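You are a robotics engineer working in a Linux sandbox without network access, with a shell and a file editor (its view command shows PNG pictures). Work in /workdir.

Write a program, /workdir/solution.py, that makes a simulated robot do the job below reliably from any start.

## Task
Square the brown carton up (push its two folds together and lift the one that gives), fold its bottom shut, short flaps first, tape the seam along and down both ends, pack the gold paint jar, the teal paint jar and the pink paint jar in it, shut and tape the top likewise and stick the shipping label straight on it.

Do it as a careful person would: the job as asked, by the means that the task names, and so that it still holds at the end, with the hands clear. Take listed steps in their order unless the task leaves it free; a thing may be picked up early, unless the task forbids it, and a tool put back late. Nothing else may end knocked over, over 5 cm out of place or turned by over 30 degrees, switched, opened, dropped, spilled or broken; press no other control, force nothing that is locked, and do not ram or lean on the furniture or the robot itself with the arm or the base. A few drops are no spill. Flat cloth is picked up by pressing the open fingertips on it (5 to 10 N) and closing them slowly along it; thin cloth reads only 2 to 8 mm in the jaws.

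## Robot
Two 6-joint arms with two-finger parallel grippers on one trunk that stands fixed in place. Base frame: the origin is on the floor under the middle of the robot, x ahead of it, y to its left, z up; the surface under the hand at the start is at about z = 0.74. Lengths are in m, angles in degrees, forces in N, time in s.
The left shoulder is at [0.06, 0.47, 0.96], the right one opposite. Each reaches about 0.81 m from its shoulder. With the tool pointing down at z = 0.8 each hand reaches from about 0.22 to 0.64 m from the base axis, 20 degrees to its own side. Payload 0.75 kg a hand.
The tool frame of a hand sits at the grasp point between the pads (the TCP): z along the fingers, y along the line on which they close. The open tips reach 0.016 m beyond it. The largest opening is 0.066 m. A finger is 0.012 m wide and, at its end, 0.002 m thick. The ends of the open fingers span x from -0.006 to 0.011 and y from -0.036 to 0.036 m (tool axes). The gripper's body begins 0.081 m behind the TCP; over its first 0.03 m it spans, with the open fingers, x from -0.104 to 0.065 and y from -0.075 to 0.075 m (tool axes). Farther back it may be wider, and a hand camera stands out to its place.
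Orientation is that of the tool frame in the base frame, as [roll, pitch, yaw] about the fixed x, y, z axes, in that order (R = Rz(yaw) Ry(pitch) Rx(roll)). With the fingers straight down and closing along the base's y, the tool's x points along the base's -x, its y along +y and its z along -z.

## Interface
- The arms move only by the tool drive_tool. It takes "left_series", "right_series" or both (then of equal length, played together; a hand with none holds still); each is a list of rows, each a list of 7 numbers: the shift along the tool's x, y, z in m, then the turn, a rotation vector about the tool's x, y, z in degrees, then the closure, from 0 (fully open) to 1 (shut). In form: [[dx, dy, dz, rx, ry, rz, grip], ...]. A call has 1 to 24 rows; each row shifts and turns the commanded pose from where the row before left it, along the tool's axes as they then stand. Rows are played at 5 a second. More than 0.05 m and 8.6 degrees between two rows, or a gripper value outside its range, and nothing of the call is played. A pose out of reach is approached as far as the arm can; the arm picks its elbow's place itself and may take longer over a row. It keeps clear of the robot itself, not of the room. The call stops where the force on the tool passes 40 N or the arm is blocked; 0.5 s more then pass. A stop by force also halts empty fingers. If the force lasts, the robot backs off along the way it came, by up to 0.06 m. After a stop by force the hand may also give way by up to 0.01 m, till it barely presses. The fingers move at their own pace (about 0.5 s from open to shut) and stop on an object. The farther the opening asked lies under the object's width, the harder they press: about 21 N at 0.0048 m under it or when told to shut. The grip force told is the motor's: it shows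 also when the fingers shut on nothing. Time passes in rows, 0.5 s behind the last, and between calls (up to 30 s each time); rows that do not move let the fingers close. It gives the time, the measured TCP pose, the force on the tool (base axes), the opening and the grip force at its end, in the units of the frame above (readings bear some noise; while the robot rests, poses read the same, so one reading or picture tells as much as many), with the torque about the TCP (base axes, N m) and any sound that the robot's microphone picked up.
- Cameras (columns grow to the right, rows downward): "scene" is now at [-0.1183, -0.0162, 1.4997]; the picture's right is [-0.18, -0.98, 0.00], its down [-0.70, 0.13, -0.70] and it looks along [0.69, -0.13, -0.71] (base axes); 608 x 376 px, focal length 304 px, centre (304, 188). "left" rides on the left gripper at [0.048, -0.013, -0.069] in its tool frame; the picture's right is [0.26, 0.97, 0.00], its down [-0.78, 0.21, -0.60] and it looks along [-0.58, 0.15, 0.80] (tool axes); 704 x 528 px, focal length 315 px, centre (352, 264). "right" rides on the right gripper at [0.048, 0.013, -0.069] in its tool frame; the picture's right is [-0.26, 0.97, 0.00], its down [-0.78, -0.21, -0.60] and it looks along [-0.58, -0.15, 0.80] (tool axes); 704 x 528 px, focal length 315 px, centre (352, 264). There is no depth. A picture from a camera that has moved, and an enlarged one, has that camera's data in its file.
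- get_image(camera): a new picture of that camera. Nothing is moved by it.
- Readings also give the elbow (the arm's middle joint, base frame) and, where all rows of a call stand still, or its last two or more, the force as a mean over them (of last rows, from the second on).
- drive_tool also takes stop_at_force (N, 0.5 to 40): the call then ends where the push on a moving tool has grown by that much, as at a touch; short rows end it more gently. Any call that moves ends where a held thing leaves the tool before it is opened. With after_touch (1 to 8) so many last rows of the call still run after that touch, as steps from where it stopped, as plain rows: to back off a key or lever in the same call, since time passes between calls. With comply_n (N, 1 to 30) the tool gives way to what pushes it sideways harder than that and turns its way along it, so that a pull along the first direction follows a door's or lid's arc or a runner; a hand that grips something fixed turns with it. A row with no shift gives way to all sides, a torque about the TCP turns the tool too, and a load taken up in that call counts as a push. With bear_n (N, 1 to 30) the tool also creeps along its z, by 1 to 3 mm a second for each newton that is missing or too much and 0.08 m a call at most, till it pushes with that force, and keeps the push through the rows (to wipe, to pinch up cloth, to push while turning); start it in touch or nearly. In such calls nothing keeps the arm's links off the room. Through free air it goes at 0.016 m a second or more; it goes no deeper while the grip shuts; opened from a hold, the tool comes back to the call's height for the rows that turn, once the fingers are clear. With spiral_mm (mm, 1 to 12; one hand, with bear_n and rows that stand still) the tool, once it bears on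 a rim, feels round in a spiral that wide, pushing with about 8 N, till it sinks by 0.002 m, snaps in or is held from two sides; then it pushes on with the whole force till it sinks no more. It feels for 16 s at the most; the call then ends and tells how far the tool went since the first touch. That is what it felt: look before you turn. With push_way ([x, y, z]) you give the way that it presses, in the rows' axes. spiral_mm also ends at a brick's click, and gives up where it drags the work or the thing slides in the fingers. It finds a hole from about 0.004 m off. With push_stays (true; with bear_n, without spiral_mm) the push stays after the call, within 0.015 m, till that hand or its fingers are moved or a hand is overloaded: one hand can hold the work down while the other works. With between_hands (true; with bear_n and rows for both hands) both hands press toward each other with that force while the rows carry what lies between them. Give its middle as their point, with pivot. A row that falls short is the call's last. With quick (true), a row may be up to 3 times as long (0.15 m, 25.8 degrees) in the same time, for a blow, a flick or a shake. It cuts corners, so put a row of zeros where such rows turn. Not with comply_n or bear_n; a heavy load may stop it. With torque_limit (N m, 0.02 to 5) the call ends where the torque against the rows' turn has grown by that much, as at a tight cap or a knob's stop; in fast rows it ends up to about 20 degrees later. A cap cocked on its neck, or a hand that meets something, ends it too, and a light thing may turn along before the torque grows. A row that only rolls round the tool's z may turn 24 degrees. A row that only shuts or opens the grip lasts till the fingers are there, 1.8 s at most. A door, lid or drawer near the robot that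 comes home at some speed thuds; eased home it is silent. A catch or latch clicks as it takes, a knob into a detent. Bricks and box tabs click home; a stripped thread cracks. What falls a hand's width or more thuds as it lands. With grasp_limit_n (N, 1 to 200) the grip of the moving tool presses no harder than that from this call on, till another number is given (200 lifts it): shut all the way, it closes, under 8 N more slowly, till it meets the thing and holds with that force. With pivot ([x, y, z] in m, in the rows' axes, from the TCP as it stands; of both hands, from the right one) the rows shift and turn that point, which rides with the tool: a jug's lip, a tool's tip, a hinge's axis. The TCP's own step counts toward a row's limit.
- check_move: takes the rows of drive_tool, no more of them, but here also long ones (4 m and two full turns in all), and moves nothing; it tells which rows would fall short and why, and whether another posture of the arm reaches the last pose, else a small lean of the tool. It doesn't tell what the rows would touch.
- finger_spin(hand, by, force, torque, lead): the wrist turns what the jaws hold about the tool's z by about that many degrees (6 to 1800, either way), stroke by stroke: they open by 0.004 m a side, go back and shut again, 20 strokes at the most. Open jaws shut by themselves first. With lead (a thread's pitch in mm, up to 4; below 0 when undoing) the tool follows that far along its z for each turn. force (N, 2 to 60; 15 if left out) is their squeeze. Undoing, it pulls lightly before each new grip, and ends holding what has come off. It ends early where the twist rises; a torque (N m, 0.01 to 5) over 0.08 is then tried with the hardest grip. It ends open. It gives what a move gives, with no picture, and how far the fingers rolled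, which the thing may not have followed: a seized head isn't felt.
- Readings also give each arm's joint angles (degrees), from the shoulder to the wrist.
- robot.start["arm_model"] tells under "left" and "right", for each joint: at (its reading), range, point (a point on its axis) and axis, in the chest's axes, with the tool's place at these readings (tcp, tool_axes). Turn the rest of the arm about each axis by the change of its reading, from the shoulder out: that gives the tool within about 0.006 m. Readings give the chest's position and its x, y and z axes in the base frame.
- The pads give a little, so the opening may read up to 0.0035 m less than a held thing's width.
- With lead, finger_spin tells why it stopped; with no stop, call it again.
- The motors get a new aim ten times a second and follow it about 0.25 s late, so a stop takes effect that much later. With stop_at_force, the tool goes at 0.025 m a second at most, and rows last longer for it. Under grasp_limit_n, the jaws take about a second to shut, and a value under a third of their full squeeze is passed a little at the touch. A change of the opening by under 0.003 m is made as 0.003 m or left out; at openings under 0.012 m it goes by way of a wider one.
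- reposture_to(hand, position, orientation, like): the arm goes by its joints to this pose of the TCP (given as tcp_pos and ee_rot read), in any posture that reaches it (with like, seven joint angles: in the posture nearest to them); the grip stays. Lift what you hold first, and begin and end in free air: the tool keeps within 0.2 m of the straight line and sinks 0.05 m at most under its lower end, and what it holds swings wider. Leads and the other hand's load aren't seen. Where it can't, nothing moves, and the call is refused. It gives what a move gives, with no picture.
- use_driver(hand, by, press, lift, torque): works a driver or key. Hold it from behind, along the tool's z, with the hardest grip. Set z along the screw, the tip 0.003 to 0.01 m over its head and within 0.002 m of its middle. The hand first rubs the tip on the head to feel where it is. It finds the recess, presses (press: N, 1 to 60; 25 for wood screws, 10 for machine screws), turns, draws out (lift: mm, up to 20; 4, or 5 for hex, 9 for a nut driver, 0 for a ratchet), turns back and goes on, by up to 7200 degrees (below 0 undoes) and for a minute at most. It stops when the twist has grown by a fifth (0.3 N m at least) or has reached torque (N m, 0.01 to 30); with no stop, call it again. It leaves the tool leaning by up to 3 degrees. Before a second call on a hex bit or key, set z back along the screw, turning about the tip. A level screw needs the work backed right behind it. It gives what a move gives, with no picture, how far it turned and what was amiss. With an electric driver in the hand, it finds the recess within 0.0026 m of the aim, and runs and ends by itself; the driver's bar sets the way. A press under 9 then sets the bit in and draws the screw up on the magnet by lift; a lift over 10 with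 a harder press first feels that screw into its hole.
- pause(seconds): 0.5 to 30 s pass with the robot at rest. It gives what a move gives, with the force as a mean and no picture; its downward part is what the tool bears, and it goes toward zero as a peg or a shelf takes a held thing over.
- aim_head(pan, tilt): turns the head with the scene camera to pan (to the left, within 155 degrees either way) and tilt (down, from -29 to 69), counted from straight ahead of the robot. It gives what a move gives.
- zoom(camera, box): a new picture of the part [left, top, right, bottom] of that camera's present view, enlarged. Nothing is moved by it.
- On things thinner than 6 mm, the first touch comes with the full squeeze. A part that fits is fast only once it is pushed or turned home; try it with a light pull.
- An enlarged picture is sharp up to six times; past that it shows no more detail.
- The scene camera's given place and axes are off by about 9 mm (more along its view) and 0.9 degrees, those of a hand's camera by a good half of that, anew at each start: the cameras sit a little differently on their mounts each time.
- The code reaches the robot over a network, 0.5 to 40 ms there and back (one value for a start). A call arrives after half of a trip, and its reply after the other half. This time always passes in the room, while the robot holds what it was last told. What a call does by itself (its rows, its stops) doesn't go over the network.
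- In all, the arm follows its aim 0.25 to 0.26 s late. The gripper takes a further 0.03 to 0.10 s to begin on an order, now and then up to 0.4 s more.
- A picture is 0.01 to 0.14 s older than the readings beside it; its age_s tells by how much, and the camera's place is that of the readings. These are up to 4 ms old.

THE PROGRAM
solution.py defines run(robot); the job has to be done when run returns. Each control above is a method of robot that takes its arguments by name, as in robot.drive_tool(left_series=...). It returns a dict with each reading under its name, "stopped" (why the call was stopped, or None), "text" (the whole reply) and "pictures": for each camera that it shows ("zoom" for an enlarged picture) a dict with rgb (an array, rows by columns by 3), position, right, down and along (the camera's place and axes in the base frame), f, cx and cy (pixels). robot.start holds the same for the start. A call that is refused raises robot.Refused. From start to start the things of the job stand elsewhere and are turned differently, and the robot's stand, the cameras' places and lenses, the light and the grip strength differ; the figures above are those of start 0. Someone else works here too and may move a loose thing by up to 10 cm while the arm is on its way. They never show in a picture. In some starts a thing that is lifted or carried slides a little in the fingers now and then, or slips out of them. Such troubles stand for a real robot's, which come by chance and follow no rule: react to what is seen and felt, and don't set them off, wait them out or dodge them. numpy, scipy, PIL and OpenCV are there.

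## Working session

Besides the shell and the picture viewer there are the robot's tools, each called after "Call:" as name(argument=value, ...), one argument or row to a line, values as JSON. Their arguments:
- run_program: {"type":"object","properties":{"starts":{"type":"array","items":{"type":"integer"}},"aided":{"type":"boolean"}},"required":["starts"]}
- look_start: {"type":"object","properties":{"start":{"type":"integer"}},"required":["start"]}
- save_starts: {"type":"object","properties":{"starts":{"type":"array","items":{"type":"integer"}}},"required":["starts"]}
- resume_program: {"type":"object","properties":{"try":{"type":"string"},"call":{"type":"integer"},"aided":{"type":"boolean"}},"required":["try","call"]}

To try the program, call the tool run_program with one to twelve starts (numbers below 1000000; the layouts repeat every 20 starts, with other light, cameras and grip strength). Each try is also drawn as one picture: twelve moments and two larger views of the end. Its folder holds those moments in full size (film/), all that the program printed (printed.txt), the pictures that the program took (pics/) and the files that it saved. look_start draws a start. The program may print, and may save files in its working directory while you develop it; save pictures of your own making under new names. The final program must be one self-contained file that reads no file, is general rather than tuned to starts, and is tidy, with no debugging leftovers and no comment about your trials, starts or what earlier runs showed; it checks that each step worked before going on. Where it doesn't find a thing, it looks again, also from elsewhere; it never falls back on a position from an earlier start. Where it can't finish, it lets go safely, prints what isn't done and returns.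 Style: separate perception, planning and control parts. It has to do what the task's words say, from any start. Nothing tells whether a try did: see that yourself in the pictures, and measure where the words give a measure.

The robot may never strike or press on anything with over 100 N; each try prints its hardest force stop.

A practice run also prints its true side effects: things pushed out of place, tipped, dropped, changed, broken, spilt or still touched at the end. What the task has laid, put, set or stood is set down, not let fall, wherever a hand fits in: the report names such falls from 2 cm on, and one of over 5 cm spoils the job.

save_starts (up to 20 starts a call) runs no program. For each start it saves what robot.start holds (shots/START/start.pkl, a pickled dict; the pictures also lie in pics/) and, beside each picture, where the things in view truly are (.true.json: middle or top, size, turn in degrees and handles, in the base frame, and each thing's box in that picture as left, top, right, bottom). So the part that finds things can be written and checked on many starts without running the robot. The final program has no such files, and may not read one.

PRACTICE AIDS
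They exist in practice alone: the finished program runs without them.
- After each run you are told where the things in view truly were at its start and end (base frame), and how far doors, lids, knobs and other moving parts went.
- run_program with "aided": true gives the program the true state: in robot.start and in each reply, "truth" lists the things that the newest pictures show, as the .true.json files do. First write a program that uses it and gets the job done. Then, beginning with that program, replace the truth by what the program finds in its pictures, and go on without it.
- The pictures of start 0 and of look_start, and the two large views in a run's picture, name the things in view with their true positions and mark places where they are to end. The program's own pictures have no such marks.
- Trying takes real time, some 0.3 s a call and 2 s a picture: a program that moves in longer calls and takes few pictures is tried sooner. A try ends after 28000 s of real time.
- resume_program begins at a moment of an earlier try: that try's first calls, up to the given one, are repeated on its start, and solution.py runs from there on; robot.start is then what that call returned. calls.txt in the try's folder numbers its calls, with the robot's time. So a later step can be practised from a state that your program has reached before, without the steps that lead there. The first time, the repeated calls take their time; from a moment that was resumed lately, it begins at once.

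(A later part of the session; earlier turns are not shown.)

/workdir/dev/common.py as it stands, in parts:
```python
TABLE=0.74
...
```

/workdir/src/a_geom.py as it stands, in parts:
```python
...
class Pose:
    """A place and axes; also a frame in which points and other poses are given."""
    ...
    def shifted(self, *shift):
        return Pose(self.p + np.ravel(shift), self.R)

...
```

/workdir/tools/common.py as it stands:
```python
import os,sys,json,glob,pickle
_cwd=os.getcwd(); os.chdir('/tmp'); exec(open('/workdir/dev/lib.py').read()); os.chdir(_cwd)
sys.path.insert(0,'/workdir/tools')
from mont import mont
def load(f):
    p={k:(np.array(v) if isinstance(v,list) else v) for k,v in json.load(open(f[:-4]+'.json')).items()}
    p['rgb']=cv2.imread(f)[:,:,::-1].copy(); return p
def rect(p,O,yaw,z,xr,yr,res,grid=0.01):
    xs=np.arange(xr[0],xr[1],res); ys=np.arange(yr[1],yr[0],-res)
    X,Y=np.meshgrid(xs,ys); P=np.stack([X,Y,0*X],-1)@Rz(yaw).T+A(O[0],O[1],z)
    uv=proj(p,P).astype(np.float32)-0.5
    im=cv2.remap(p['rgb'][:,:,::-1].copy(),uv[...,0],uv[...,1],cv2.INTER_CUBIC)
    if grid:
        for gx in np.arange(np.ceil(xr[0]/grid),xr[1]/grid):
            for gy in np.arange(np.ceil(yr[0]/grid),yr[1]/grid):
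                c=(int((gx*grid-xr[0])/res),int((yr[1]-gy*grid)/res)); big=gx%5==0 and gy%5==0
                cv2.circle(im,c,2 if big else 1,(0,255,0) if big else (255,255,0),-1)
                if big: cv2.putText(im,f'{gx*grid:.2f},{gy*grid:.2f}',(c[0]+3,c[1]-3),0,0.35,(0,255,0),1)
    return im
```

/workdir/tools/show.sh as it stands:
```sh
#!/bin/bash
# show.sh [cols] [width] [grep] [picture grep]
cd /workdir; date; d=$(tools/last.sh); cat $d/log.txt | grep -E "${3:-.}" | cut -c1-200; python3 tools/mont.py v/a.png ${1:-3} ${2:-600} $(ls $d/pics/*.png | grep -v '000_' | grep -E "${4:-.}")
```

```bash
cd /workdir; cat src/a_geom.py src/b_control.py src/z_dev.py
```

```text
import cv2
import numpy as np
from scipy import ndimage, optimize
from scipy.spatial.transform import Rotation

# =====================================================================================================
# Geometry
# =====================================================================================================

UP = np.array([0.0, 0.0, 1.0])


def vec(*parts):
    return np.array(parts, float)


def sin(degrees):
    return np.sin(np.radians(degrees))


def cos(degrees):
    return np.cos(np.radians(degrees))


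def atan(y, x):
    return np.degrees(np.arctan2(y, x))


def norm(v):
    return float(np.linalg.norm(v))


def unit(v):
    return np.asarray(v, float) / norm(v)


def wrap(degrees, period=360):
    return (degrees + period / 2) % period - period / 2


def turn(rotation_vector):
    """Rotation matrix of a rotation vector in degrees."""
    return Rotation.from_rotvec(np.radians(rotation_vector)).as_matrix()


def turn_of(matrix):
    return np.degrees(Rotation.from_matrix(matrix).as_rotvec())


def rx(degrees):
    return turn((degrees, 0, 0))


def ry(degrees):
    return turn((0, degrees, 0))


def rz(degrees):
    return turn((0, 0, degrees))


def axes(z, y=None, x=None):
    """Axes with the given z, and with y or x as near to the given one as that allows."""
    z = unit(z)
    if y is None:
        y = np.cross(z, x)
    x = unit(np.cross(y, z))
    return np.column_stack([x, np.cross(z, x), z])


class Pose:
    """A place and axes; also a frame in which points and other poses are given."""

    def __init__(self, p, R=np.eye(3)):
        self.p, self.R = np.array(p, float), np.array(R, float)

    def __matmul__(self, other):
        if isinstance(other, Pose):
            return Pose(self @ other.p, self.R @ other.R)
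        return self.p + np.asarray(other, float) @ self.R.T

    def inverse(self):
        return Pose(-self.R.T @ self.p, self.R.T)

    def shifted(self, *shift):
        return Pose(self.p + np.ravel(shift), self.R)

    def toward(self, other, share):
        return Pose(self.p + share * (other.p - self.p), self.R @ turn(share * turn_of(self.R.T @ other.R)))

    @property
    def yaw(self):
        return atan(self.R[1, 0], self.R[0, 0])


# ----- the arms ---------------------------------------------------------------------------------------

HANDS = ("left", "right")
SIDE = {"left": 1, "right": -1}
UPPER_ARM, FOREARM, HAND, ELBOW_OFFSET = 0.3059, 0.3, 0.1997, 11.31
JOINT_RANGE = np.array([[-175, 175], [-104, 70], [2, 178], [-175, 175], [-105, 126], [-175, 175]], float)


def shoulder(hand):
    return vec(0.06, 0.47 * SIDE[hand], 0.96)


def tool_at(hand, joints):
    """Forward kinematics."""
    swing, lift, elbow, twist, bend, roll = joints
    s = -SIDE[hand]
    forearm = rz(s * swing) @ ry(lift + elbow - 90)
    wrist = shoulder(hand) + rz(s * swing) @ ry(lift + ELBOW_OFFSET) @ UP * UPPER_ARM + forearm[:, 0] * FOREARM
    R = forearm @ rx(s * twist) @ ry(bend) @ rx(s * roll) @ ry(90)
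    return Pose(wrist + R[:, 2] * HAND, R)


def joints_for(hand, pose):
    """Inverse kinematics with the elbow up; None where the pose is out of reach."""
    s = -SIDE[hand]
    wrist = pose.p - pose.R[:, 2] * HAND - shoulder(hand)
    swing, out, reach = atan(wrist[1], wrist[0]), norm(wrist[:2]), norm(wrist)
    if not 0.05 < reach < UPPER_ARM + FOREARM - 1e-4:
        return None
    inner = np.degrees(np.arccos((UPPER_ARM ** 2 + reach ** 2 - FOREARM ** 2) / (2 * UPPER_ARM * reach)))
    lean = atan(out, wrist[2]) - inner
    pitch = atan(UPPER_ARM * cos(lean) - wrist[2], out - UPPER_ARM * sin(lean))
    M = (rz(swing) @ ry(pitch)).T @ pose.R @ ry(-90)
    bend = np.degrees(np.arccos(np.clip(M[0, 0], -1, 1)))
    lift = lean - ELBOW_OFFSET
    return vec(s * swing, lift, pitch + 90 - lift, s * atan(M[1, 0], -M[2, 0]), bend, s * atan(M[0, 1], M[0, 2]))


def joint_room(hand, *poses, flipped=False):
    """Degrees to the nearest joint limit along the poses, played one after another; negative where the arm can't.

    The wrist has two postures for each pose, and keeps the one that it begins in.
    """
    room, last = 180.0, None
    for pose in poses:
        joints = joints_for(hand, pose)
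        if joints is None:
            return -99.0
        joints = flip_wrist(joints) if flipped else joints
        last = joints if last is None else last + wrap(joints - last)
        room = min(room, np.minimum(last - JOINT_RANGE[:, 0], JOINT_RANGE[:, 1] - last).min())
    return float(room)


def flip_wrist(joints):
    return wrap(joints * vec(1, 1, 1, 1, -1, 1) + vec(0, 0, 0, 180, 0, 180))


# =====================================================================================================
# Control
# =====================================================================================================

OPEN, SHUT = 0.0, 1.0
FULL_OPENING = 0.066
FINGERTIP = vec(0.002, 0, 0.016)
EASING = (0.015, 0.006, 0.002)


class Trouble(Exception):
    """A step did not work."""


def closure(opening):
    return 1 - opening / FULL_OPENING


def tip_at(point, R):
    """The tool's pose that puts the middle of the fingertips at the point."""
    return Pose(np.asarray(point) - R @ FINGERTIP, R)


class Arm:
    """Turns wanted poses into rows. Each joint is led by its friction and its sag, so that it gets there."""

    def __init__(self, name, pose, grip):
        self.name, self.grip, self.trim = name, grip, np.zeros(6)
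        self.restart(pose)

    def restart(self, pose):
        self.want = self.sent = pose
        self.joints, self.way = joints_for(self.name, pose), np.zeros(6)

    def row_to(self, pose, grip):
        joints, aim = joints_for(self.name, pose), pose
        if joints is not None and joints[2] > 20:
            if self.joints is not None:
                self.way = np.clip(self.way + wrap(joints - self.joints) / 0.15, -1, 1)
            out = norm((pose @ (0, 0, -0.1) - shoulder(self.name))[:2])
            friction = vec(0.14, 0.12 + 2.1 * out, 0.46, 0.18, 0.25, 0.2)
            sag = vec(0, 3.35 * out - 0.27, 0.42, 0, 0, 0)
            aim = tool_at(self.name, joints + self.way * friction - sag - self.trim)
        step = self.sent.inverse() @ aim
        shift, rotation = step.p, turn_of(step.R)
        share = min(1, 0.049 / max(norm(shift), 1e-9), 8.5 / max(norm(rotation), 1e-9))
        self.sent = self.sent @ Pose(share * shift, turn(share * rotation))
        self.want, self.joints, self.grip = pose, joints, grip
        return [float(x) for x in (*(share * shift), *(share * rotation), grip)]

    def learn_trim(self, measured):
        joints = joints_for(self.name, measured)
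        if joints is not None and self.joints is not None:
            self.trim = np.clip(self.trim + 0.8 * wrap(joints - self.joints), -2.5, 2.5)
            self.joints = joints


class Control:
    """Moves the hands through poses in the base frame."""

    def __init__(self, robot):
        self.robot, self.reading = robot, robot.start
        self.arms = {hand: Arm(hand, self.pose(hand), OPEN) for hand in HANDS}

    def call(self, name, **arguments):
        reply = getattr(self.robot, name)(**arguments)
        if "left_tcp_pos" in reply:
            self.reading = reply
        return reply

    def pose(self, hand):
        R = Rotation.from_euler("xyz", self.reading[hand + "_ee_rot"], degrees=True).as_matrix()
        return Pose(self.reading[hand + "_tcp_pos"], R)

    def want(self, hand):
        return self.arms[hand].want

    def opening(self, hand):
        return self.reading[hand + "_width"]

    def move(self, step=0.03, swing=6.0, **arguments):
        """left, right: a pose, a closure or a list of these; both lists are played together, entry by entry.

        Other arguments go to drive_tool. Tells whether the move ran to its end.
        """
        paths = {hand: arguments.pop(hand) for hand in HANDS if hand in arguments}
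        paths = {hand: path if isinstance(path, list) else [path] for hand, path in paths.items()}
        now = {hand: (self.want(hand), self.arms[hand].grip) for hand in paths}
        rows, last = [], max(map(len, paths.values())) - 1
        for index in range(last + 1):
            goal, count, size = {}, 1, 0
            for hand, path in paths.items():
                entry, (pose, grip) = path[min(index, len(path) - 1)], now[hand]
                goal[hand] = (entry, grip) if isinstance(entry, Pose) else (pose, entry)
                way = pose.inverse() @ goal[hand][0]
                count = max(count, int(np.ceil(max(norm(way.p) / step, norm(turn_of(way.R)) / swing) - 1e-6)))
                size = max(size, norm(way.p) + 0.003 * norm(turn_of(way.R)))
            shares = [(k + 1) / count for k in range(count)]
            if index == last:
                shares[-1:] = [1 - left / size for left in EASING if left < 0.7 * size / count] + [1]
            rows += [{hand: (now[hand][0].toward(pose, share), grip) for hand, (pose, grip) in goal.items()}
                     for share in shares]
            now = goal
        for first in range(0, len(rows), 24):
            series = {hand + "_series": [self.arms[hand].row_to(*row[hand]) for row in rows[first:first + 24]]
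                      for hand in paths}
            if self.call("drive_tool", **series, **arguments)["stopped"]:
                for hand in paths:
                    self.arms[hand].restart(self.pose(hand))
                return False
        return True

    def settle(self, *hands, tolerance=0.003, rounds=2):
        """In free air: takes out what is left between the wanted and the read pose."""
        for _ in range(rounds):
            off = [hand for hand in hands if norm(self.pose(hand).p - self.want(hand).p) > tolerance]
            if not off:
                return
            for hand in off:
                self.arms[hand].learn_trim(self.pose(hand))
            self.move(**{hand: self.want(hand) for hand in off})

    def reposture(self, hand, pose, flipped=False):
        orientation = Rotation.from_matrix(pose.R).as_euler("xyz", degrees=True)
        joints = joints_for(hand, pose)
        like = np.insert(flip_wrist(joints) if flipped else joints, 2, 0)
        self.call("reposture_to", hand=hand, position=pose.p.tolist(), orientation=orientation.tolist(),
                  like=like.tolist())
        self.arms[hand].restart(pose)



# ---------------- development harness (not part of the final program) ----------------
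import pickle, os, json, time, traceback
np.set_printoptions(precision=4, suppress=True, linewidth=200)
_LOG = open('log.txt', 'w')
def log(*a): print(*a, file=_LOG, flush=True)
class Spy:
    """wraps robot: counts calls, keeps truth, logs"""
    def __init__(s, robot):
        s._r = robot; s.start = robot.start; s.Refused = robot.Refused; s.n = 0; s.T = {}; s.fresh = {}; s.c = None; s.upd(robot.start); s.tag = ''
    def upd(s, r):
        if r.get('truth'):
            s.fresh = {t['name']: t for t in r['truth']}; s.T.update(s.fresh)
    def __getattr__(s, name):
        def f(**kw):
            r = getattr(s._r, name)(**kw); s.n += 1; s.upd(r)
            if name in ('drive_tool', 'reposture_to') and s.c is not None:
                for h in HANDS:
                    if h + '_series' in kw:
                        p = np.array(r[h + '_tcp_pos']); w = s.c.want(h); R = Rotation.from_euler('xyz', r[h + '_ee_rot'], degrees=True).as_matrix()
                        log(f"#{s.n} t={r['time_s']} {h[0]} p={np.round(p,3)} e={np.round((p-w.p)*1000).astype(int)} r={np.round(turn_of(R@w.R.T)).astype(int)} F={np.round(r[h+'_ft_force']).astype(int)} w={r[h+'_width']} g={r[h+'_gripper_force']:.0f} room={joint_room(h,w):.0f}")
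                extra = [l for l in r['text'].split('\n') if 'joints allow' not in l and 'mean force' not in l and l.split(':')[0].replace('left_','').replace('right_','') not in ('stopped','time_s','tcp_pos','ee_rot','ft_force','ft_torque','width','gripper_force','joint angles','elbow','chest position','chest axes','head pan, tilt')]
                if r['stopped'] or extra: log('   !!', r['stopped'], extra)
            return r
        return f
    def carton(s, tag=''):
        o = []; fl = []
        for n, t in s.fresh.items():
            if n == 'brown carton': o.insert(0, f"C{t['centre']} yaw{t['yaw']} tilt{t['tilt']}")
            elif n.startswith('brown carton') and 'now' in t:
                k = ''.join(w[0] for w in n.split()[2:])
                if abs(t['now']) > .7: fl.append(k + f"={t['now']:.0f}")
            elif n != 'brown carton inside' and n.startswith('brown carton') or 'tape' in n and 'gun' not in n: o.append(str(t))
        log('   TRUTH', tag, ' '.join(o + sorted(fl)))
def project(p, X):
    d = np.asarray(X, float) - p['position']; z = d @ p['along']
    return np.stack([p['cx'] + p['f'] * (d @ p['right']) / z, p['cy'] + p['f'] * (d @ p['down']) / z], -1)
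class Dev:
    def __init__(s, robot, state=None):
        s.spy = Spy(robot); s.c = Control(s.spy); s.spy.c = s.c; s.view = robot.start['pictures'].get('scene'); s.v = {}
        if state:
            d = pickle.load(open(state, 'rb')); s.spy.n = d['n']; s.view = d['view']; s.v = d['v']; s.spy.T = {**d['T'], **s.spy.T}
            for h in HANDS:
                a = s.c.arms[h]
                for k, v in d['arms'][h].items(): setattr(a, k, Pose(*v) if k in ('want', 'sent') else v)
    def save(s, name):
        arms = {h: {k: ((v.p, v.R) if isinstance(v, Pose) else v) for k, v in vars(a).items()} for h, a in s.c.arms.items()}
        view = {k: v for k, v in s.view.items() if k != 'rgb'}
        pickle.dump(dict(n=s.spy.n, view=view, v=s.v, arms=arms, T=s.spy.T), open(f'st_{name}.pkl', 'wb')); log(f'=== saved {name} at call {s.spy.n}')
    def aim(s, pan, tilt):
        s.c.call('aim_head', pan=pan, tilt=tilt); s.view = s.pic('scene')
    def pic(s, cam): return s.c.call('get_image', camera=cam)['pictures'][cam]
    def zoom(s, X, half):
        p = s.view; u, v = project(p, X); w = half * p['f'] / ((np.asarray(X) - p['position']) @ p['along']); H, W = 376, 608; hh = w * H / W
        u = np.clip(u, w, W - w); v = np.clip(v, hh, H - hh)
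        return s.c.call('zoom', camera='scene', box=[int(u - w), int(v - hh), int(u + w), int(v + hh)])['pictures']['zoom']
```

```bash
cd /workdir; cat dev/common.py; echo ------; cat dev/x.py; echo -----; cat dev/opening.py; echo ----; cat dev/run.py; cat tools/b.sh tools/s.sh
```

```text
TABLE=0.74
DOWN=axes((0,0,-1),y=(0,1,0))
def flat_frame(d):
    t=d.spy.T['brown carton']; return Pose((*t['centre'][:2],TABLE),rz(t['yaw']+90))
def lean(side,tilt): return axes((0,-side*sin(tilt),-cos(tilt)),x=(-1,0,0))
def feel_table(c,poses):
    z={}
    for dz in (.004,0,-.004,-.008,-.012,-.016,-.02):
        W={h:P.shifted(0,0,dz) for h,P in poses.items() if h not in z}
        if not W: break
        c.move(**W,step=.005)
        for h in W:
            if c.pose(h).p[2]-c.want(h).p[2]>.0032: z[h]=c.pose(h).p[2]-poses[h].p[2]
    return z
def aimed(azimuth,tilt): return rz(azimuth)@ry(-tilt)@DOWN
def move_jar(d,name,xy,hand='left',az=None,tilt=0):
    c=d.c; p=np.array(d.spy.T[name+' paint jar']['centre']); p[2]=.785; q=vec(*xy,.786)
    a=lambda p:atan(*(p-shoulder(hand))[1::-1]) if az is None else az
    P,Q=Pose(p,aimed(a(p),tilt)),Pose(q,aimed(a(q),tilt))
    c.move(**{hand:[OPEN,P.shifted(0,0,.09),P,SHUT,P.shifted(0,0,.09),Q.shifted(0,0,.09),Q,OPEN,Q.shifted(0,0,.1)]})
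    log('jar',name,d.spy.T[name+' paint jar'])
def truth_carton(d,fresh=True):
    """carton frame K (u to the left wall, v front->back, w bottom->top), fold angle"""
    T={n[13:]:t for n,t in (d.spy.fresh if fresh else d.spy.T).items() if n.startswith('brown carton') and 'inside' not in n}
    th=[t['now'] if n!='back wall' else 180-t['now'] for n,t in T.items() if n.endswith('wall')]; th=th[0] if th else d.v.get('theta',90)
    s=.15*vec(-cos(th),sin(th),0); n=vec(sin(th),cos(th),0); h=.00175
    mid={'front':-s/2-(0,h,0),'back':s/2+(0,h,0),'left':vec(.11,0,0)+h*n,'right':vec(-.11,0,0)-h*n}; a=[]; b=[]
    for name,t in T.items():
        w=name.split()
        if not w: a.append(mid['front']); b.append(t['centre'])
        elif w[-1]=='wall': a.append(mid[w[0]]); b.append(t['centre'])
        elif w[-1]=='flap': a.append(mid[w[0]]+vec(0,0,(.048 if w[0] in('front','back') else .044)*(1 if w[1]=='top' else -1))); b.append(t['pivot'])
    a,b=np.array(a),np.array(b); R=Rotation.align_vectors(b-b.mean(0),a-a.mean(0))[0].as_matrix(); K=Pose(b.mean(0)-R@a.mean(0),R)
    d.v['theta']=th
    return K,th,np.abs(K@a-b).max()
def show(d,tag=''):
    K,th,res=truth_carton(d); d.spy.carton(f'{tag} K={K.p} u={np.round(K.R[:,0],2)} w={np.round(K.R[:,2],2)} res={res:.4f} |'); return K
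def fresh_dev(robot,shut=HANDS,aim=(-5,50)):
    d=Dev(robot)
    for h in shut: d.c.arms[h].grip=SHUT
    d.aim(*aim); return d
def go(c,hand,pose,path=()):
    rooms=[joint_room(hand,pose,*path,flipped=f) for f in (False,True)]; f=rooms[1]>rooms[0]+15 and rooms[0]<20
    log('rooms',hand,np.round(rooms),f); c.reposture(hand,pose,flipped=f)
def hug(d,K,K2,half,squeeze=.008,beta=42,top=.16,centre=(0,0,0),axis=0,tag='hug'):
    """carry the carton from K to K2 between the open fingertips"""
    c=d.c; a=np.eye(3)[axis]*np.sign(K.R[1,axis]); dirn=unit(-K.R[2]-K2.R[2]); dirn=unit(dirn-a*(a@dirn))
    def hand(h,C,gap,up=0):
        s=SIDE[h]; R=axes(-s*a*cos(beta)+dirn*sin(beta),x=dirn+s*a)
        return (C@Pose(vec(*centre)+s*a*(half+gap)-R@(-.006,0,.016),R)).shifted(0,0,up)
    mid=[K.toward(K2,t) for t in np.linspace(0,1,7)]
    path=[K.shifted(0,0,.02)]+[Pose((*P.p[:2],TABLE+.02+np.abs(P.R[2])@(.1135,.0785,.123)),P.R) for P in mid[1:-1]]+[K2.shifted(0,0,.02),K2]
    for h in HANDS: go(c,h,hand(h,K,.04,.1),[hand(h,C,0) for C in path])
    show(d,'above'); c.move(**{h:[OPEN,hand(h,K,.04)] for h in HANDS}); show(d,'gap 40'); c.move(**{h:hand(h,K,.015) for h in HANDS}); c.settle(*HANDS); show(d,'gap 15'); d.zoom(K.p,.25)
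    for g in (0,-squeeze/2,-squeeze):
        c.move(**{h:hand(h,K,g) for h in HANDS},step=.005); show(d,f'{tag} gap {g}')
    d.zoom(K.p,.25)
    for i,C in enumerate(path):
        c.move(**{h:hand(h,C,-squeeze) for h in HANDS},step=.012,swing=5); K_=show(d,f'{tag} {i}'); log('      off',np.round((K_.p-C.p)*1000),np.round(turn_of(K_.R@C.R.T)))
        if norm(turn_of(K_.R@C.R.T))>25: d.zoom(K.p,.25); raise Trouble('lost')
    c.move(**{h:[hand(h,K2,0),hand(h,K2,.04)] for h in HANDS},step=.008); show(d,f'RES {tag} released')
    c.move(**{h:hand(h,K2,.05,.12) for h in HANDS})
def flap_grip(h,C,back=0,out=0,phi=42,end=-1,deep=.018):
    """pinch on the short flap at the carton's end (-1 bottom), coming from the side that is up while it lies"""
    sg=np.sign(C.R[1,0]); side=sg*SIDE[h]; z=vec(0,-sin(phi),-end*cos(phi))
    return C@Pose((side*.1117,0,end*.044),turn((0,end*side*out,0)))@Pose(vec(0,0,end*(.075-deep))-back*z,axes(z,y=(sg,0,0)))
def park(c,h):
    p=c.want(h)
    c.move(**{h:Pose((*p.p[:2],max(p.p[2],1.02)),p.R)}); c.reposture(h,Pose((.33,SIDE[h]*.3,1.05),DOWN))
def tumble_pinch(d,K,K2,out=25):
    c=d.c
    mid=[K.toward(K2,t) for t in np.linspace(0,1,7)]
    path=[Pose((*P.p[:2],TABLE+.004+np.abs(P.R[2])@(.1135,.0785,.123)),P.R) for P in mid[1:]]+[K2]
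    for h in HANDS: go(c,h,flap_grip(h,K,.08,8),[flap_grip(h,C,0,out) for C in [K]+path])
    c.move(**{h:[OPEN,flap_grip(h,K,.04,8)] for h in HANDS}); c.settle(*HANDS)
    c.move(**{h:flap_grip(h,K,0,8) for h in HANDS},step=.01); show(d,'in')
    c.move(**{h:[closure(.02),flap_grip(h,K,0,out)] for h in HANDS},step=.006); show(d,'splayed')
    c.move(left=SHUT,right=SHUT); show(d,'shut')
    for i,C in enumerate(path):
        c.move(**{h:flap_grip(h,C,0,out) for h in HANDS},step=.012,swing=5); K_=show(d,f'tumble {i}'); log('      off',np.round((K_.p-C.p)*1000),np.round(turn_of(K_.R@C.R.T)))
        if norm(turn_of(K_.R@C.R.T))>25: d.zoom(K.p,.25); raise Trouble('lost')
    d.zoom(K2.p,.25)
    c.move(left=OPEN,right=OPEN); show(d,'RES open')
    c.move(**{h:[flap_grip(h,K2,0,10),flap_grip(h,K2,.06,10)] for h in HANDS},step=.015)
------
def short_flaps(d,K,tops,w=-.044,r=.035):
    c=d.c; a=K.R[:,0]*np.sign(K.R[1,0]); rim=K@(0,0,w)
    def tip(h,ang,r=r,up=0,tilt=25):
        o=SIDE[h]*a; R=axes(-o*sin(tilt)-UP*cos(tilt),x=o)
        return tip_at(rim+o*(.11-r*sin(ang)+.008*cos(ang))+UP*(r*cos(ang)+.008*sin(ang)+up),R)
    for h in HANDS: go(c,h,tip(h,-35,.07,.06),[tip(h,140)])
    c.move(**{h:[SHUT,tip(h,-35,.06)] for h in HANDS}); c.settle(*HANDS)
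    for top in tops:
        for ang,rr in ((0,.05),(30,.045),(60,.04),(90,r),(top,r)):
            c.move(**{h:tip(h,ang,rr) for h in HANDS},step=.008); show(d,f'flap {ang}')
        d.zoom(rim,.2)
        c.move(**{h:[tip(h,t,.04) for t in (90,60,30)]+[tip(h,-20,.05)] for h in HANDS},step=.008); show(d,f'RES back from {top}')
    c.move(**{h:tip(h,-35,.08,.1) for h in HANDS})
def run(robot):
    d=Dev(robot,'/workdir/runs/036_start10/st_square.pkl'); c=d.c; d.spy.n=84
    park(c,'left'); park(c,'right')
    K=show(d,'start'); K2=Pose((.38,-.02,TABLE+.123),np.column_stack([(0,1,0),(1,0,0),(0,0,-1)]))
    tumble_pinch(d,K,K2); d.save('tumbled'); K=show(d,'RES upright'); d.zoom(K.p,.25)
    short_flaps(d,K,(95,)); d.save('short95'); d.zoom(K.p,.25)
-----
def open_tube(d,tl=36,tr=33):
    c=d.c; F=flat_frame(d); RL,RR=lean(1,tl),lean(-1,tr); x0=-.005
    L=lambda y,z:F@tip_at((x0,y,z),RL); R=lambda y,z:F@tip_at((x0,y,z),RR)
    c.reposture('left',L(.128,.06)); c.reposture('right',R(-.278,.06))
    c.move(left=[SHUT,L(.128,.04),L(.128,.016)],right=[SHUT,R(-.278,.04),R(-.278,.016)])
    z=feel_table(c,{'left':L(.128,0.008),'right':R(-.278,0.008)}); zl,zr=z['left']+.008,z['right']+.008
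    tips=lambda:[F.inverse()@(c.pose(h)@FINGERTIP)-(0,0,z) for h,z in (('left',zl),('right',zr))]
    span=lambda:norm(np.subtract(*tips()))
    push=lambda:-(F.R.T@c.reading['right_ft_force'])[1]
    def note(tag): a,b=tips(); d.spy.carton(f'{tag} L={a[1:]} R={b[1:]} dist={norm(a-b):.4f} push={push():.0f}')
    c.move(left=L(.128,zl+.001),right=R(-.278,zr+.008),step=.005)
    c.move(left=L(.11,zl-.0005),step=.005)
    bias=0; y=-.262
    for h,limit in ((.007,22),(.0083,22),(.0058,22),(.0075,28),(.009,28),(.006,28)):
        for k in range(4):
            c.move(right=[R(y-.012,zr+h+bias+.004),R(y-.012,zr+h+bias)],step=.005)
            c.move(right=R(y+.006,zr+h+bias),step=.005); note(f'RES touch {h}')
            err=tips()[1][2]-h
            if abs(err)<.0005: break
            bias-=.7*err
        z0=zr+h+bias; flat=span(); yy=y+.01
        c.move(right=R(yy,z0+.015),step=.005)
        while push()<limit-2 and yy<y+.05:
            yy+=np.clip((limit-push())/2000,.002,.006); c.move(right=R(yy,z0+.015),step=.004); note('RES push')
        flat=span(); lead=yy-y
        arc=lambda th,push,inward=0:R(y+.15-(.15-inward)*cos(th)+push,z0+(.15-inward)*sin(th))
        c.move(right=[arc(14,lead-.001),arc(23,lead-.006)],step=.008); note(f'RES arc 23 gain={flat-span():.4f}')
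        if flat-span()>.003: break
        c.move(right=[arc(14,lead-.006),arc(4,.004),R(y-.012,z0+.004)],step=.008); note('RES down')
    else: raise Trouble('no give')
    c.move(right=[arc(32,.5*lead),arc(45,.007),arc(58,.005,.002)],step=.008); note('arc 58')
    for th,inw in ((66,.005),(74,.008),(83,.009)):
        c.move(right=arc(th,.004,inw),step=.008); note(f'arc {th}')
    c.move(right=[arc(th,.002,.005) for th in (75,67,59,51,43)]+[arc(35,-.006,.003)],step=.006); note('RES released')
    c.move(left=[L(.135,zl+.004),L(.15,zl+.03),L(.24,.2)],right=[arc(35,-.05),arc(35,-.08).shifted(0,0,.12)],step=.02); note('RES away')
----
def overbend(d,tops=(112,122,130),phi=50):
    c=d.c; K,th0,_=truth_carton(d)
    B=K@(vec(-.11,0,0)-.075*vec(-cos(th0),sin(th0),0))
    def grip(th,back=0,lift=0):
        s,n=vec(-cos(th),sin(th),0),vec(sin(th),cos(th),0); z=cos(phi)*vec(0,0,1)-sin(phi)*s
        return Pose(B+K.R@(.095*s-.00175*n+(0,lift,-.119+.014)-back*z),K.R@axes(z,y=n))
    log('room',[round(joint_room('right',grip(t))) for t in (th0,70,90,110,130)])
    c.reposture('right',grip(th0,.09)); c.move(right=[closure(.05),grip(th0,.04)]); c.settle('right'); show(d,'before')
    d.pic('right')
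    c.move(right=grip(th0),step=.01); show(d,'in'); d.pic('right'); c.move(right=SHUT); show(d,'shut')
    now=th0
    for top in tops:
        for th in list(np.arange(now+12,top,12))+[top]:
            c.move(right=grip(th,0,.002),step=.008,swing=4); show(d,f'cmd {th:.0f}')
        if top==tops[-1]: d.zoom(K.p,.25)
        c.move(right=[grip(t,0,.002) for t in np.linspace(top,90,6)[1:]],step=.008,swing=4); show(d,'cmd 90')
        c.move(right=[grip(90),OPEN]); show(d,f'RES open after {top}'); c.call('pause',seconds=3); show(d,'RES later'); now=90
        if top!=tops[-1]: c.move(right=SHUT)
    c.move(right=grip(90,.1)); show(d,'RES out'); d.zoom(K.p,.25)
def run(robot):
    d=Dev(robot,'/workdir/runs/026_start10/st_clear.pkl'); c=d.c
    d.aim(-5,50)
    open_tube(d); d.save('opened'); d.zoom(flat_frame(d).p,.25)
    overbend(d); d.save('square')
#!/bin/bash
cd /workdir; cat src/a_geom.py src/b_control.py src/z_dev.py dev/common.py ${1:-dev/x.py} > solution.py; python3 -m py_compile solution.py
#!/bin/bash
# s.sh [log grep] [picture grep] [cols] [width]
cd /workdir; tools/show.sh ${3:-2} ${4:-500} "${1:-TRUTH|saved|!!|rooms|off}" "${2:-zoom}" | sed -E 's/C\[.*tilt[0-9]+//; s/res=[0-9.]+//; s/ bw=[0-9]+//; s/ rw=[0-9]+//; s/ +/ /g; s/TRUTH //'
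```

View /workdir/start0/pics/000_scene.png

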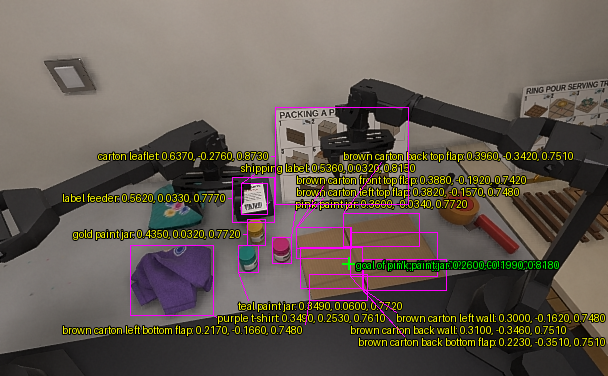

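```bash
cd /workdir; ls runs/041_start10 runs/041_start10/film v start0 start0/pics; cat runs/041_start10/log.txt | tail -40; python3 -c "
import json
d=json.load(open('shots/0/pics/000_scene.true.json'))
print(json.dumps(d)[:5000])"
```

```text
runs/041_start10:
calls.txt
film
film.png
log.txt
pics
printed.txt
solution.py

runs/041_start10/film:
00_150s.png
01_150s.png
02_159s.png
03_159s.png
04_159s.png
05_169s.png
06_169s.png
07_178s.png
08_178s.png
09_178s.png
10_180s.png
11_180s.png

start0:
pics

start0/pics:
000_left.json
000_left.png
000_right.json
000_right.png
000_scene.json
000_scene.png

v:
a.png
b.png
#85 t=151.3 l p=[0.399 0.212 1.022] e=[2 0 2] r=[0 0 1] F=[ 0  0 -6] w=0.0 g=17 room=63
#87 t=155.2 r p=[ 0.232 -0.105  1.022] e=[-1  0  2] r=[0 0 0] F=[ 2 -2 -6] w=0.066 g=0 room=55
   TRUTH start K=[0.4193 0.0097 0.818 ] u=[-0.05  1.   -0.  ] w=[ 1.    0.05 -0.  ] res=0.0006 | C[0.419, 0.019, 0.742] yaw-87.0 tilt0 bw=97 ltf=1 lw=83 rw=83
rooms left [ 20. -46.] False
rooms right [ 20. -43.] False
#91 t=164.6 l p=[0.282 0.124 0.846] e=[-1 -2  1] r=[0 0 0] F=[-3  7  4] w=0.0655 g=0 room=45
#91 t=164.6 r p=[ 0.294 -0.12   0.845] e=[-2  1  0] r=[0 0 0] F=[-4 -8  3] w=0.066 g=0 room=46
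#92 t=166.3 l p=[0.312 0.123 0.819] e=[ 0 -1  1] r=[0 0 0] F=[-4  6  4] w=0.0655 g=0 room=41
#92 t=166.3 r p=[ 0.325 -0.114  0.818] e=[-1  1  0] r=[0 0 0] F=[-4 -8  4] w=0.066 g=0 room=42
   TRUTH in K=[0.4171 0.0164 0.818 ] u=[ 0.01  1.   -0.  ] w=[ 1.   -0.01 -0.  ] res=0.0006 | C[0.417, 0.026, 0.742] yaw-91.0 tilt0 bw=97 fbf=1 ltf=1 lw=83 rbf=2 rw=83
#93 t=168.6 l p=[0.316 0.14  0.817] e=[-1 -1 -1] r=[0 0 0] F=[ 2 -8 -8] w=0.0205 g=0 room=30
#93 t=168.6 r p=[ 0.33  -0.129  0.818] e=[-1  2  0] r=[0 0 0] F=[ 2 10 -8] w=0.0205 g=0 room=28
   TRUTH splayed K=[0.4208 0.0015 0.8167] u=[-0.05  1.   -0.  ] w=[ 1.    0.05 -0.  ] res=0.0007 | C[0.42, 0.018, 0.742] yaw-87.0 tilt0 bw=103 fbf=1 lbf=-3 ltf=1 lw=77 rbf=-3 rw=77
#94 t=169.6 l p=[0.317 0.14  0.817] e=[ 0  0 -1] r=[0 0 0] F=[ 2 -6  2] w=0.0075 g=23 room=30
#94 t=169.6 r p=[ 0.332 -0.132  0.818] e=[ 2 -1  0] r=[ 0  0 -1] F=[4 8 0] w=0.006 g=22 room=28
   TRUTH shut K=[0.424  0.005  0.8178] u=[-0.04  1.    0.  ] w=[1.   0.04 0.  ] res=0.0008 | C[0.424, 0.016, 0.742] yaw-88.0 tilt0 bw=98 fbf=1 lbf=-5 ltf=1 lw=82 rbf=-13 rw=82
#95 t=171.5 l p=[0.314 0.138 0.875] e=[-1  2 -2] r=[0 0 1] F=[ 0  0 -8] w=0.0063 g=22 room=52
#95 t=171.5 r p=[ 0.327 -0.138  0.874] e=[ 1 -3 -2] r=[ 0  1 -1] F=[-1 -2 -6] w=0.0053 g=22 room=52
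   TRUTH tumble 0 K=[0.4234 0.0008 0.8536] u=[-0.01  1.    0.01] w=[ 0.97  0.02 -0.23] res=0.0006 | C[0.406, 0.005, 0.779] yaw-89.0 tilt13 bw=93 fbf=1 lbf=-5 ltf=1 lw=87 rbf=-16 rw=87
      off [11. -4.  1.] [ 0. -2. -2.]
#96 t=173.4 l p=[0.318 0.132 0.923] e=[ 0  0 -1] r=[0 0 0] F=[ 1 -3 -6] w=0.0053 g=22 room=64
#96 t=173.4 r p=[ 0.329 -0.141  0.92 ] e=[ 1 -1 -1] r=[ 0  0 -1] F=[-1 -1 -6] w=0.0047 g=22 room=63
   TRUTH tumble 1 K=[ 0.4236 -0.0051  0.8735] u=[ 0.01  1.   -0.01] w=[ 0.89 -0.01 -0.45] res=0.0006 | C[0.389, -0.001, 0.805] yaw-91.0 tilt27 bw=93 fbf=1 lbf=-7 ltf=1 lw=87 rbf=-18 rw=87
      off [17. -5. -1.] [-1. -3. -3.]
#97 t=175.1 l p=[0.329 0.128 0.958] e=[ 1 -1  1] r=[0 0 0] F=[-7  6 -1] w=0.0043 g=22 room=61
#97 t=175.1 r p=[ 0.337 -0.145  0.953] e=[ 1 -1 -1] r=[ 0  0 -1] F=[-7 -7 -3] w=0.0037 g=22 room=62
   TRUTH tumble 2 K=[ 0.4189 -0.01    0.8805] u=[ 0.03  1.   -0.02] w=[ 0.75 -0.03 -0.66] res=0.0008 | C[0.368, -0.006, 0.823] yaw-92.0 tilt41 bw=93 fbf=1 lbf=-10 ltf=1 lw=87 rbf=-21 rw=87
      off [19. -5. -7.] [-2. -3. -3.]
#98 t=176.8 l p=[0.345 0.125 0.978] e=[2 1 3] r=[0 0 0] F=[-8  7 -1] w=0.0037 g=22 room=50
#98 t=176.8 r p=[ 0.35  -0.15   0.971] e=[ 2 -2 -1] r=[ 0  0 -1] F=[-9 -7 -4] w=0.003 g=22 room=50
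   TRUTH tumble 3 K=[ 0.4165 -0.0139  0.8821] u=[ 0.03  1.   -0.03] w=[ 0.61 -0.04 -0.79] res=0.0009 | C[0.356, -0.013, 0.835] yaw-92.0 tilt52 bw=91 fbf=1 ftf=8 lbf=-12 ltf=1 lw=89 rbf=-23 rw=89
      off [23. -4. -9.] [-2. -8. -3.]
#99 t=178.5 l p=[0.362 0.119 0.986] e=[ 1 -1  9] r=[-1 -1  0] F=[-8  8  6] w=0.0043 g=22 room=34
#99 t=178.5 r p=[ 0.365 -0.153  0.973] e=[ 2 -2 -2] r=[ 0 -1  0] F=[-10  -7  -4] w=0.0035 g=22 room=34
   TRUTH tumble 4 K=[ 0.4245 -0.0189  0.8812] u=[ 0.03  1.   -0.02] w=[ 0.56 -0.03 -0.83] res=0.0007 | C[0.361, -0.017, 0.838] yaw-92.0 tilt56 bw=91 fbf=1 ftf=9 lbf=-12 lw=89 rbf=-21 rw=89
      off [38. -4. -3.] [ -1. -19.  -2.]
#100 t=180.2 l p=[0.382 0.115 0.994] e=[ 2 -1 31] r=[-4 -4 -1] F=[-9 10 20] w=0.009 g=22 room=20
#100 t=180.2 r p=[ 0.382 -0.16   0.973] e=[ 2 -5 10] r=[ 1 -2  1] F=[-14 -12  10] w=0.0035 g=22 room=20
   TRUTH tumble 5 K=[ 0.4337 -0.0245  0.8798] u=[ 0.03  1.   -0.  ] w=[ 0.5  -0.02 -0.87] res=0.0007 | C[0.367, -0.018, 0.842] yaw-92.0 tilt60 bw=93 fbf=1 lbf=-14 lw=87 rbf=-21 rw=87
      off [54. -4. 13.] [ -0. -30.  -2.]
{"time_s": 0.0, "things": [{"name": "brown carton", "centre": [0.302, -0.197, 0.742], "size": [0.22, 0.096, 0.004], "yaw": -87.0, "tilt": 0, "foot_top_z": [0.74, 0.743]}, {"name": "gold paint jar", "centre": [0.435, 0.032, 0.772], "size": [0.048, 0.048, 0.064], "yaw": -5.0, "tilt": 0, "foot_top_z": [0.74, 0.804], "box": [247, 219, 265, 245]}, {"name": "brown carton inside", "top": [0.26, -0.199, 0.818], "size": [0.208, 0.138], "yaw": -87.0}, {"name": "teal paint jar", "centre": [0.349, 0.06, 0.772], "size": [0.048, 0.048, 0.064], "yaw": 4.0, "tilt": 0, "foot_top_z": [0.74, 0.804], "box": [238, 245, 258, 272]}, {"name": "pink paint jar", "centre": [0.36, -0.034, 0.772], "size": [0.048, 0.048, 0.064], "yaw":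 -32.0, "tilt": 0, "foot_top_z": [0.74, 0.804], "box": [272, 237, 291, 263]}, {"name": "shipping label", "centre": [0.536, 0.032, 0.815], "size": [0.076, 0.114, 0.0], "yaw": -88.0, "tilt": 0, "foot_top_z": [0.814, 0.816], "box": [241, 183, 267, 214]}, {"name": "purple t-shirt", "centre": [0.349, 0.253, 0.761], "corners": [[0.276, 0.334, 0.749], [0.246, 0.199, 0.75], [0.409, 0.165, 0.755], [0.397, 0.361, 0.755]], "top_z": 0.798, "own_corners": [[0.306, 0.245, 0.745], [0.292, 0.272, 0.742], [0.335, 0.208, 0.741], [0.292, 0.327, 0.741]], "lies_open": 0.27, "neck": [0.388, 0.242, 0.746], "box": [130, 245, 213, 315]}, {"name": "brown carton left top flap", "centre": [0.382, -0.157, 0.748], "handles": [[0.412, -0.156, 0.748]], "moves": "turns", "axis": [-0.05, 1.0, -0.03], "pivot": [0.344, -0.159, 0.748], "now": 0.0, "shut_open": [90.0, 0.0], "box": [296, 227, 350, 258]}, {"name": "brown carton front top flap", "centre": [0.388, -0.192, 0.742], "handles": [[0.418, -0.19, 0.742]], "moves": "turns", "axis": [0.05, -1.0, 0.0], "pivot": [0.35, -0.194, 0.742], "now": 0.0, "shut_open": [90.0, 0.0], "box": [296, 227, 351, 248]}, {"name": "brown carton left wall", "centre": [0.3, -0.162, 0.748], "moves": "turns", "axis": [-1.0, -0.05, 0.0], "pivot": [0.304, -0.236, 0.749], "now": 2.0, "shut_open": [90.0, 0.0], "box": [300, 247, 362, 288]}, {"name": "brown carton back top flap", "centre": [0.396, -0.342, 0.751], "handles": [[0.426, -0.34, 0.751]], "moves": "turns", "axis": [-0.05, 1.0, 0.0], "pivot": [0.358, -0.344, 0.751], "now": 0.0, "shut_open": [90.0, 0.0], "box": [343, 213, 419, 246]}, {"name": "label feeder", "centre": [0.562, 0.033, 0.777], "size": [0.12, 0.118, 0.075], "yaw": -88.0, "tilt": 0, "foot_top_z": [0.74, 0.815], "box": [232, 177, 274, 222]}, {"name": "brown carton back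 wall", "centre": [0.31, -0.346, 0.751], "moves": "turns", "axis": [-1.0, -0.05, 0.0], "pivot": [0.315, -0.456, 0.749], "now": 178.0, "shut_open": [90.0, 0.0], "box": [350, 232, 437, 276]}, {"name": "brown carton left bottom flap", "centre": [0.217, -0.166, 0.748], "handles": [[0.189, -0.191, 0.749]], "moves": "turns", "axis": [0.05, -1.0, 0.03], "pivot": [0.256, -0.164, 0.748], "now": 0.0, "shut_open": [90.0, 0.0], "box": [309, 274, 367, 300]}, {"name": "brown carton back bottom flap", "centre": [0.223, -0.351, 0.751], "handles": [[0.196, -0.388, 0.751]], "moves": "turns", "axis": [0.05, -1.0, 0.0], "pivot": [0.261, -0.349, 0.751], "now": 0.0, "shut_open": [90.0, 0.0], "box": [363, 259, 446, 290]}, {"name": "carton leaflet", "centre": [0.637, -0.276, 0.873], "size": [0.42, 0.193, 0.265], "yaw": -94.0, "tilt": 0, "foot_top_z": [0.74, 1.005], "box": [275, 107, 408, 204]}]}
```

```bash
cd /workdir; python3 - <<'E'
s=open('dev/common.py').read()
s=s.replace("path=[Pose((*P.p[:2],TABLE+.004+np.abs(P.R[2])@(.1135,.0785,.123)),P.R) for P in mid[1:]]+[K2]","path=[Pose((*P.p[:2],TABLE+.024+np.abs(P.R[2])@(.1135,.0785,.123)),P.R) for P in mid[1:]]+[K2.shifted(0,0,.008)]")
open('dev/common.py','w').write(s)
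E
tools/b.sh
```

```text
(no output)
```

Call:
resume_program(
  try="runs/036_start10",
  call=84,
  aided=true,
)

```text
start 10: the program ran to its end; ended at 202 s after 33 calls; force stops 0; side effects: none; picture: runs/042_start10/film.png
truly, at the start (base frame, m): brown carton middle [0.402, 0.021, 0.742], turned -88.0 degrees; gold paint jar middle [0.402, 0.213, 0.772], turned -104.0 degrees; brown carton inside top [0.36, 0.02, 0.818], turned -88.0 degrees; teal paint jar middle [0.441, 0.288, 0.772], turned -21.0 degrees; pink paint jar middle [0.544, 0.166, 0.772], turned 41.0 degrees; shipping label middle [0.601, 0.278, 0.815], turned -87.0 degrees; brown carton back bottom flap middle [0.32, -0.131, 0.751], turned to 0.0 degrees (shut 90.0, open 0.0); brown carton back wall middle [0.406, -0.129, 0.751], turned to 178.0 degrees (shut 90.0, open 0.0); brown carton front bottom flap middle [0.316, 0.019, 0.742], turned to 0.0 degrees (shut 90.0, open 0.0); brown carton left bottom flap middle [0.319, 0.054, 0.748], turned to 0.0 degrees (shut 90.0, open 0.0); brown carton left wall middle [0.401, 0.056, 0.748], turned to 2.0 degrees (shut 90.0, open 0.0); brown carton back top flap middle [0.492, -0.127, 0.751], turned to 0.0 degrees (shut 90.0, open 0.0); brown carton front top flap middle [0.488, 0.023, 0.742], turned to 0.0 degrees (shut 90.0, open 0.0); brown carton left top flap middle [0.484, 0.058, 0.748], turned to 0.0 degrees (shut 90.0, open 0.0); purple t-shirt middle [0.449, 0.453, 0.761], its own corners (two of the hem, then the upper outer ends) [[0.406, 0.445, 0.745], [0.392, 0.472, 0.742], [0.435, 0.408, 0.741], [0.392, 0.527, 0.741]], the middle of its top edge [0.488, 0.442, 0.746], 27% lying open; label feeder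 middle [0.627, 0.279, 0.777], turned -87.0 degrees
truly, at the end (base frame, m): brown carton middle [0.34, -0.023, 0.864], turned -36.0 degrees; gold paint jar middle [0.337, 0.337, 0.772], turned -93.0 degrees; brown carton inside top [0.385, 0.039, 0.906], turned -36.0 degrees; teal paint jar middle [0.502, 0.326, 0.772], turned -21.0 degrees; pink paint jar middle [0.554, 0.181, 0.772], turned 31.0 degrees; shipping label middle [0.601, 0.278, 0.815], turned -87.0 degrees; brown carton back bottom flap middle [0.48, 0.037, 0.95], turned to 0.3 degrees (shut 90.0, open 0.0); brown carton left bottom flap middle [0.32, 0.075, 0.946], turned to -1.9 degrees (shut 90.0, open 0.0); brown carton right bottom flap middle [0.501, -0.063, 0.946], turned to -5.4 degrees (shut 90.0, open 0.0); brown carton front bottom flap middle [0.339, -0.023, 0.95], turned to -0.6 degrees (shut 90.0, open 0.0); brown carton left wall middle [0.321, 0.074, 0.864], turned to 58.5 degrees (shut 90.0, open 0.0); brown carton back wall middle [0.48, 0.037, 0.864], turned to 121.5 degrees (shut 90.0, open 0.0); brown carton right wall middle [0.5, -0.059, 0.864], turned to 58.5 degrees (shut 90.0, open 0.0); brown carton left top flap middle [0.321, 0.073, 0.782], turned to 1.1 degrees (shut 90.0, open 0.0); brown carton right top flap middle [0.5, -0.06, 0.782], turned to -1.3 degrees (shut 90.0, open 0.0); brown carton back top flap middle [0.48, 0.037, 0.778], turned to 0.1 degrees (shut 90.0, open 0.0)
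truly, parts that move: brown carton back bottom flap turns from 90 (shut) to 0 (open) degrees: 0 at the start, 0 to 0.3 on the way, 0.3 at the end; brown carton back wall turns from 90 (shut) to 0 (open) degrees: 178 at the start, 89.7 to 178 on the way, 121.5 at the end; brown carton front bottom flap turns from 90 (shut) to 0 (open) degrees: 0 at the start, -0.6 to 1.3 on the way, -0.6 at the end; brown carton left bottom flap turns from 90 (shut) to 0 (open) degrees: 0 at the start, -17.9 to 2.9 on the way, -1.9 at the end; brown carton left wall turns from 90 (shut) to 0 (open) degrees: 2 at the start, 2 to 90.3 on the way, 58.5 at the end; brown carton back top flap turns from 90 (shut) to 0 (open) degrees: 0 at the start, 0 to 0.4 on the way, 0.1 at the end; brown carton front top flap turns from 90 (shut) to 0 (open) degrees: 0 at the start, 0 to 12.4 on the way, 1.3 at the end; brown carton left top flap turns from 90 (shut) to 0 (open) degrees: 0 at the start, 0 to 1.2 on the way, 1.1 at the end
```

```bash
cd /workdir; tools/s.sh 'TRUTH|saved|!!|rooms|off|Error|Trouble' zoom 2 500; cat runs/042_start10/printed.txt | tail -5
```

```text
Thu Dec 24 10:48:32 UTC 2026
 start K=[0.4193 0.0097 0.818 ] u=[-0.05 1. -0. ] w=[ 1. 0.05 -0. ] | ltf=1 lw=83
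rooms left [ 17. -46.] False
rooms right [ 18. -44.] False
 in K=[0.4181 0.016 0.818 ] u=[-0. 1. -0.] w=[ 1. 0. -0.] | fbf=1 ltf=1 lw=83 rbf=2
 splayed K=[0.4214 0.0025 0.8168] u=[-0.05 1. -0. ] w=[ 1. 0.05 -0. ] | fbf=1 lbf=-3 ltf=1 lw=78 rbf=-4
 shut K=[0.4245 0.0051 0.8178] u=[-0.05 1. 0. ] w=[1. 0.05 0. ] | fbf=1 lbf=-5 ltf=1 lw=81 rbf=-13
 tumble 0 K=[0.4261 0.0008 0.8742] u=[-0.02 1. 0.01] w=[ 0.98 0.02 -0.22] | fbf=1 lbf=-6 ltf=1 lw=87 rbf=-14
 off [13. -4. 2.] [ 1. -2. -2.]
 tumble 1 K=[ 0.4242 -0.0056 0.8928] u=[ 0.01 1. -0. ] w=[ 0.89 -0.01 -0.46] | fbf=1 lbf=-8 ltf=1 lw=87 rbf=-17
 off [18. -5. -2.] [-1. -3. -2.]
 tumble 2 K=[ 0.418 -0.0095 0.8979] u=[ 0.02 1. -0.02] w=[ 0.74 -0.03 -0.67] | fbf=1 lbf=-10 ltf=1 lw=87 rbf=-20
 off [ 18. -4. -10.] [-2. -3. -3.]
 tumble 3 K=[ 0.4098 -0.014 0.894 ] u=[ 0.02 1. -0.04] w=[ 0.55 -0.04 -0.84] | fbf=1 lbf=-11 ltf=1 lw=87 rbf=-22
 off [ 17. -4. -17.] [-3. -3. -2.]
 tumble 4 K=[ 0.4024 -0.0185 0.8828] u=[ 0.03 1. -0.04] w=[ 0.33 -0.04 -0.94] | fbf=1 ftf=8 lbf=-12 ltf=1 lw=89 rbf=-22
 off [ 16. -3. -21.] [-3. -4. -2.]
 tumble 5 K=[ 0.4075 -0.0231 0.874 ] u=[0.02 1. 0. ] w=[ 0.25 -0.01 -0.97] | fbf=1 ftf=12 lbf=-15 ltf=1 lw=90 rbf=-18
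 off [ 27. -3. -13.] [ -0. -14. -1.]
 tumble 6 K=[ 0.4075 -0.0235 0.874 ] u=[ 0.02 1. -0. ] w=[ 0.25 -0.01 -0.97] | fbf=1 ftf=12 lbf=-18 ltf=1 lw=90 rbf=-19
 off [27. -4. 3.] [ -0. -14. -1.]
 RES open K=[ 0.4345 -0.0138 0.864 ] u=[-0.05 1. -0. ] w=[ 0. -0. -1.] | fbf=1 ftf=1 lbf=-5 ltf=1 lw=85 rbf=-9 rtf=-1
 !! None ['left hand out of reach, approached as far as the arm can: row 5 (row 5: joint 5 at its end (1 is at the shoulder); short by 0.004 m and 0.0 degrees)']
=== saved tumbled at call 104
 RES upright K=[ 0.4305 -0.0085 0.864 ] u=[-0.05 1. -0. ] w=[-0. -0. -1.] | fbf=1 ftf=1 lbf=-5 ltf=1 lw=81 rbf=-9 rtf=-1
rooms left [41. 16.] False
rooms right [41. 18.] False
 flap 0 K=[ 0.434 -0.0085 0.864 ] u=[-0.15 0.99 -0. ] w=[-0. -0. -1.] | fbf=1 ftf=1 ltf=1 lw=78 rbf=-2 rtf=-1
 flap 30 K=[ 0.4135 -0.0065 0.864 ] u=[-0.55 0.83 0. ] w=[-0. 0. -1.] | fbf=1 lbf=1 ltf=1 lw=49 rbf=-1 rtf=-1
 flap 60 K=[ 0.414 -0.0057 0.864 ] u=[-0.65 0.76 0. ] w=[ 0. 0. -1.] | lbf=3 ltf=1 lw=38 rtf=-1
 flap 90 K=[ 0.4133 -0.007 0.864 ] u=[-0.75 0.66 0. ] w=[-0. -0. -1.] | ltf=1 lw=34 rbf=-3 rtf=-1
 flap 95 K=[ 0.4133 -0.0075 0.864 ] u=[-0.76 0.65 0. ] w=[-0. -0. -1.] | ltf=1 lw=34 rbf=-3 rtf=-1
 RES back from 95 K=[0.4102 0.0073 0.864 ] u=[-0.81 0.59 0. ] w=[ 0. 0. -1.] | lbf=-2 ltf=1 lw=58 rbf=-5 rtf=-1
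=== saved short95 at call 116
```

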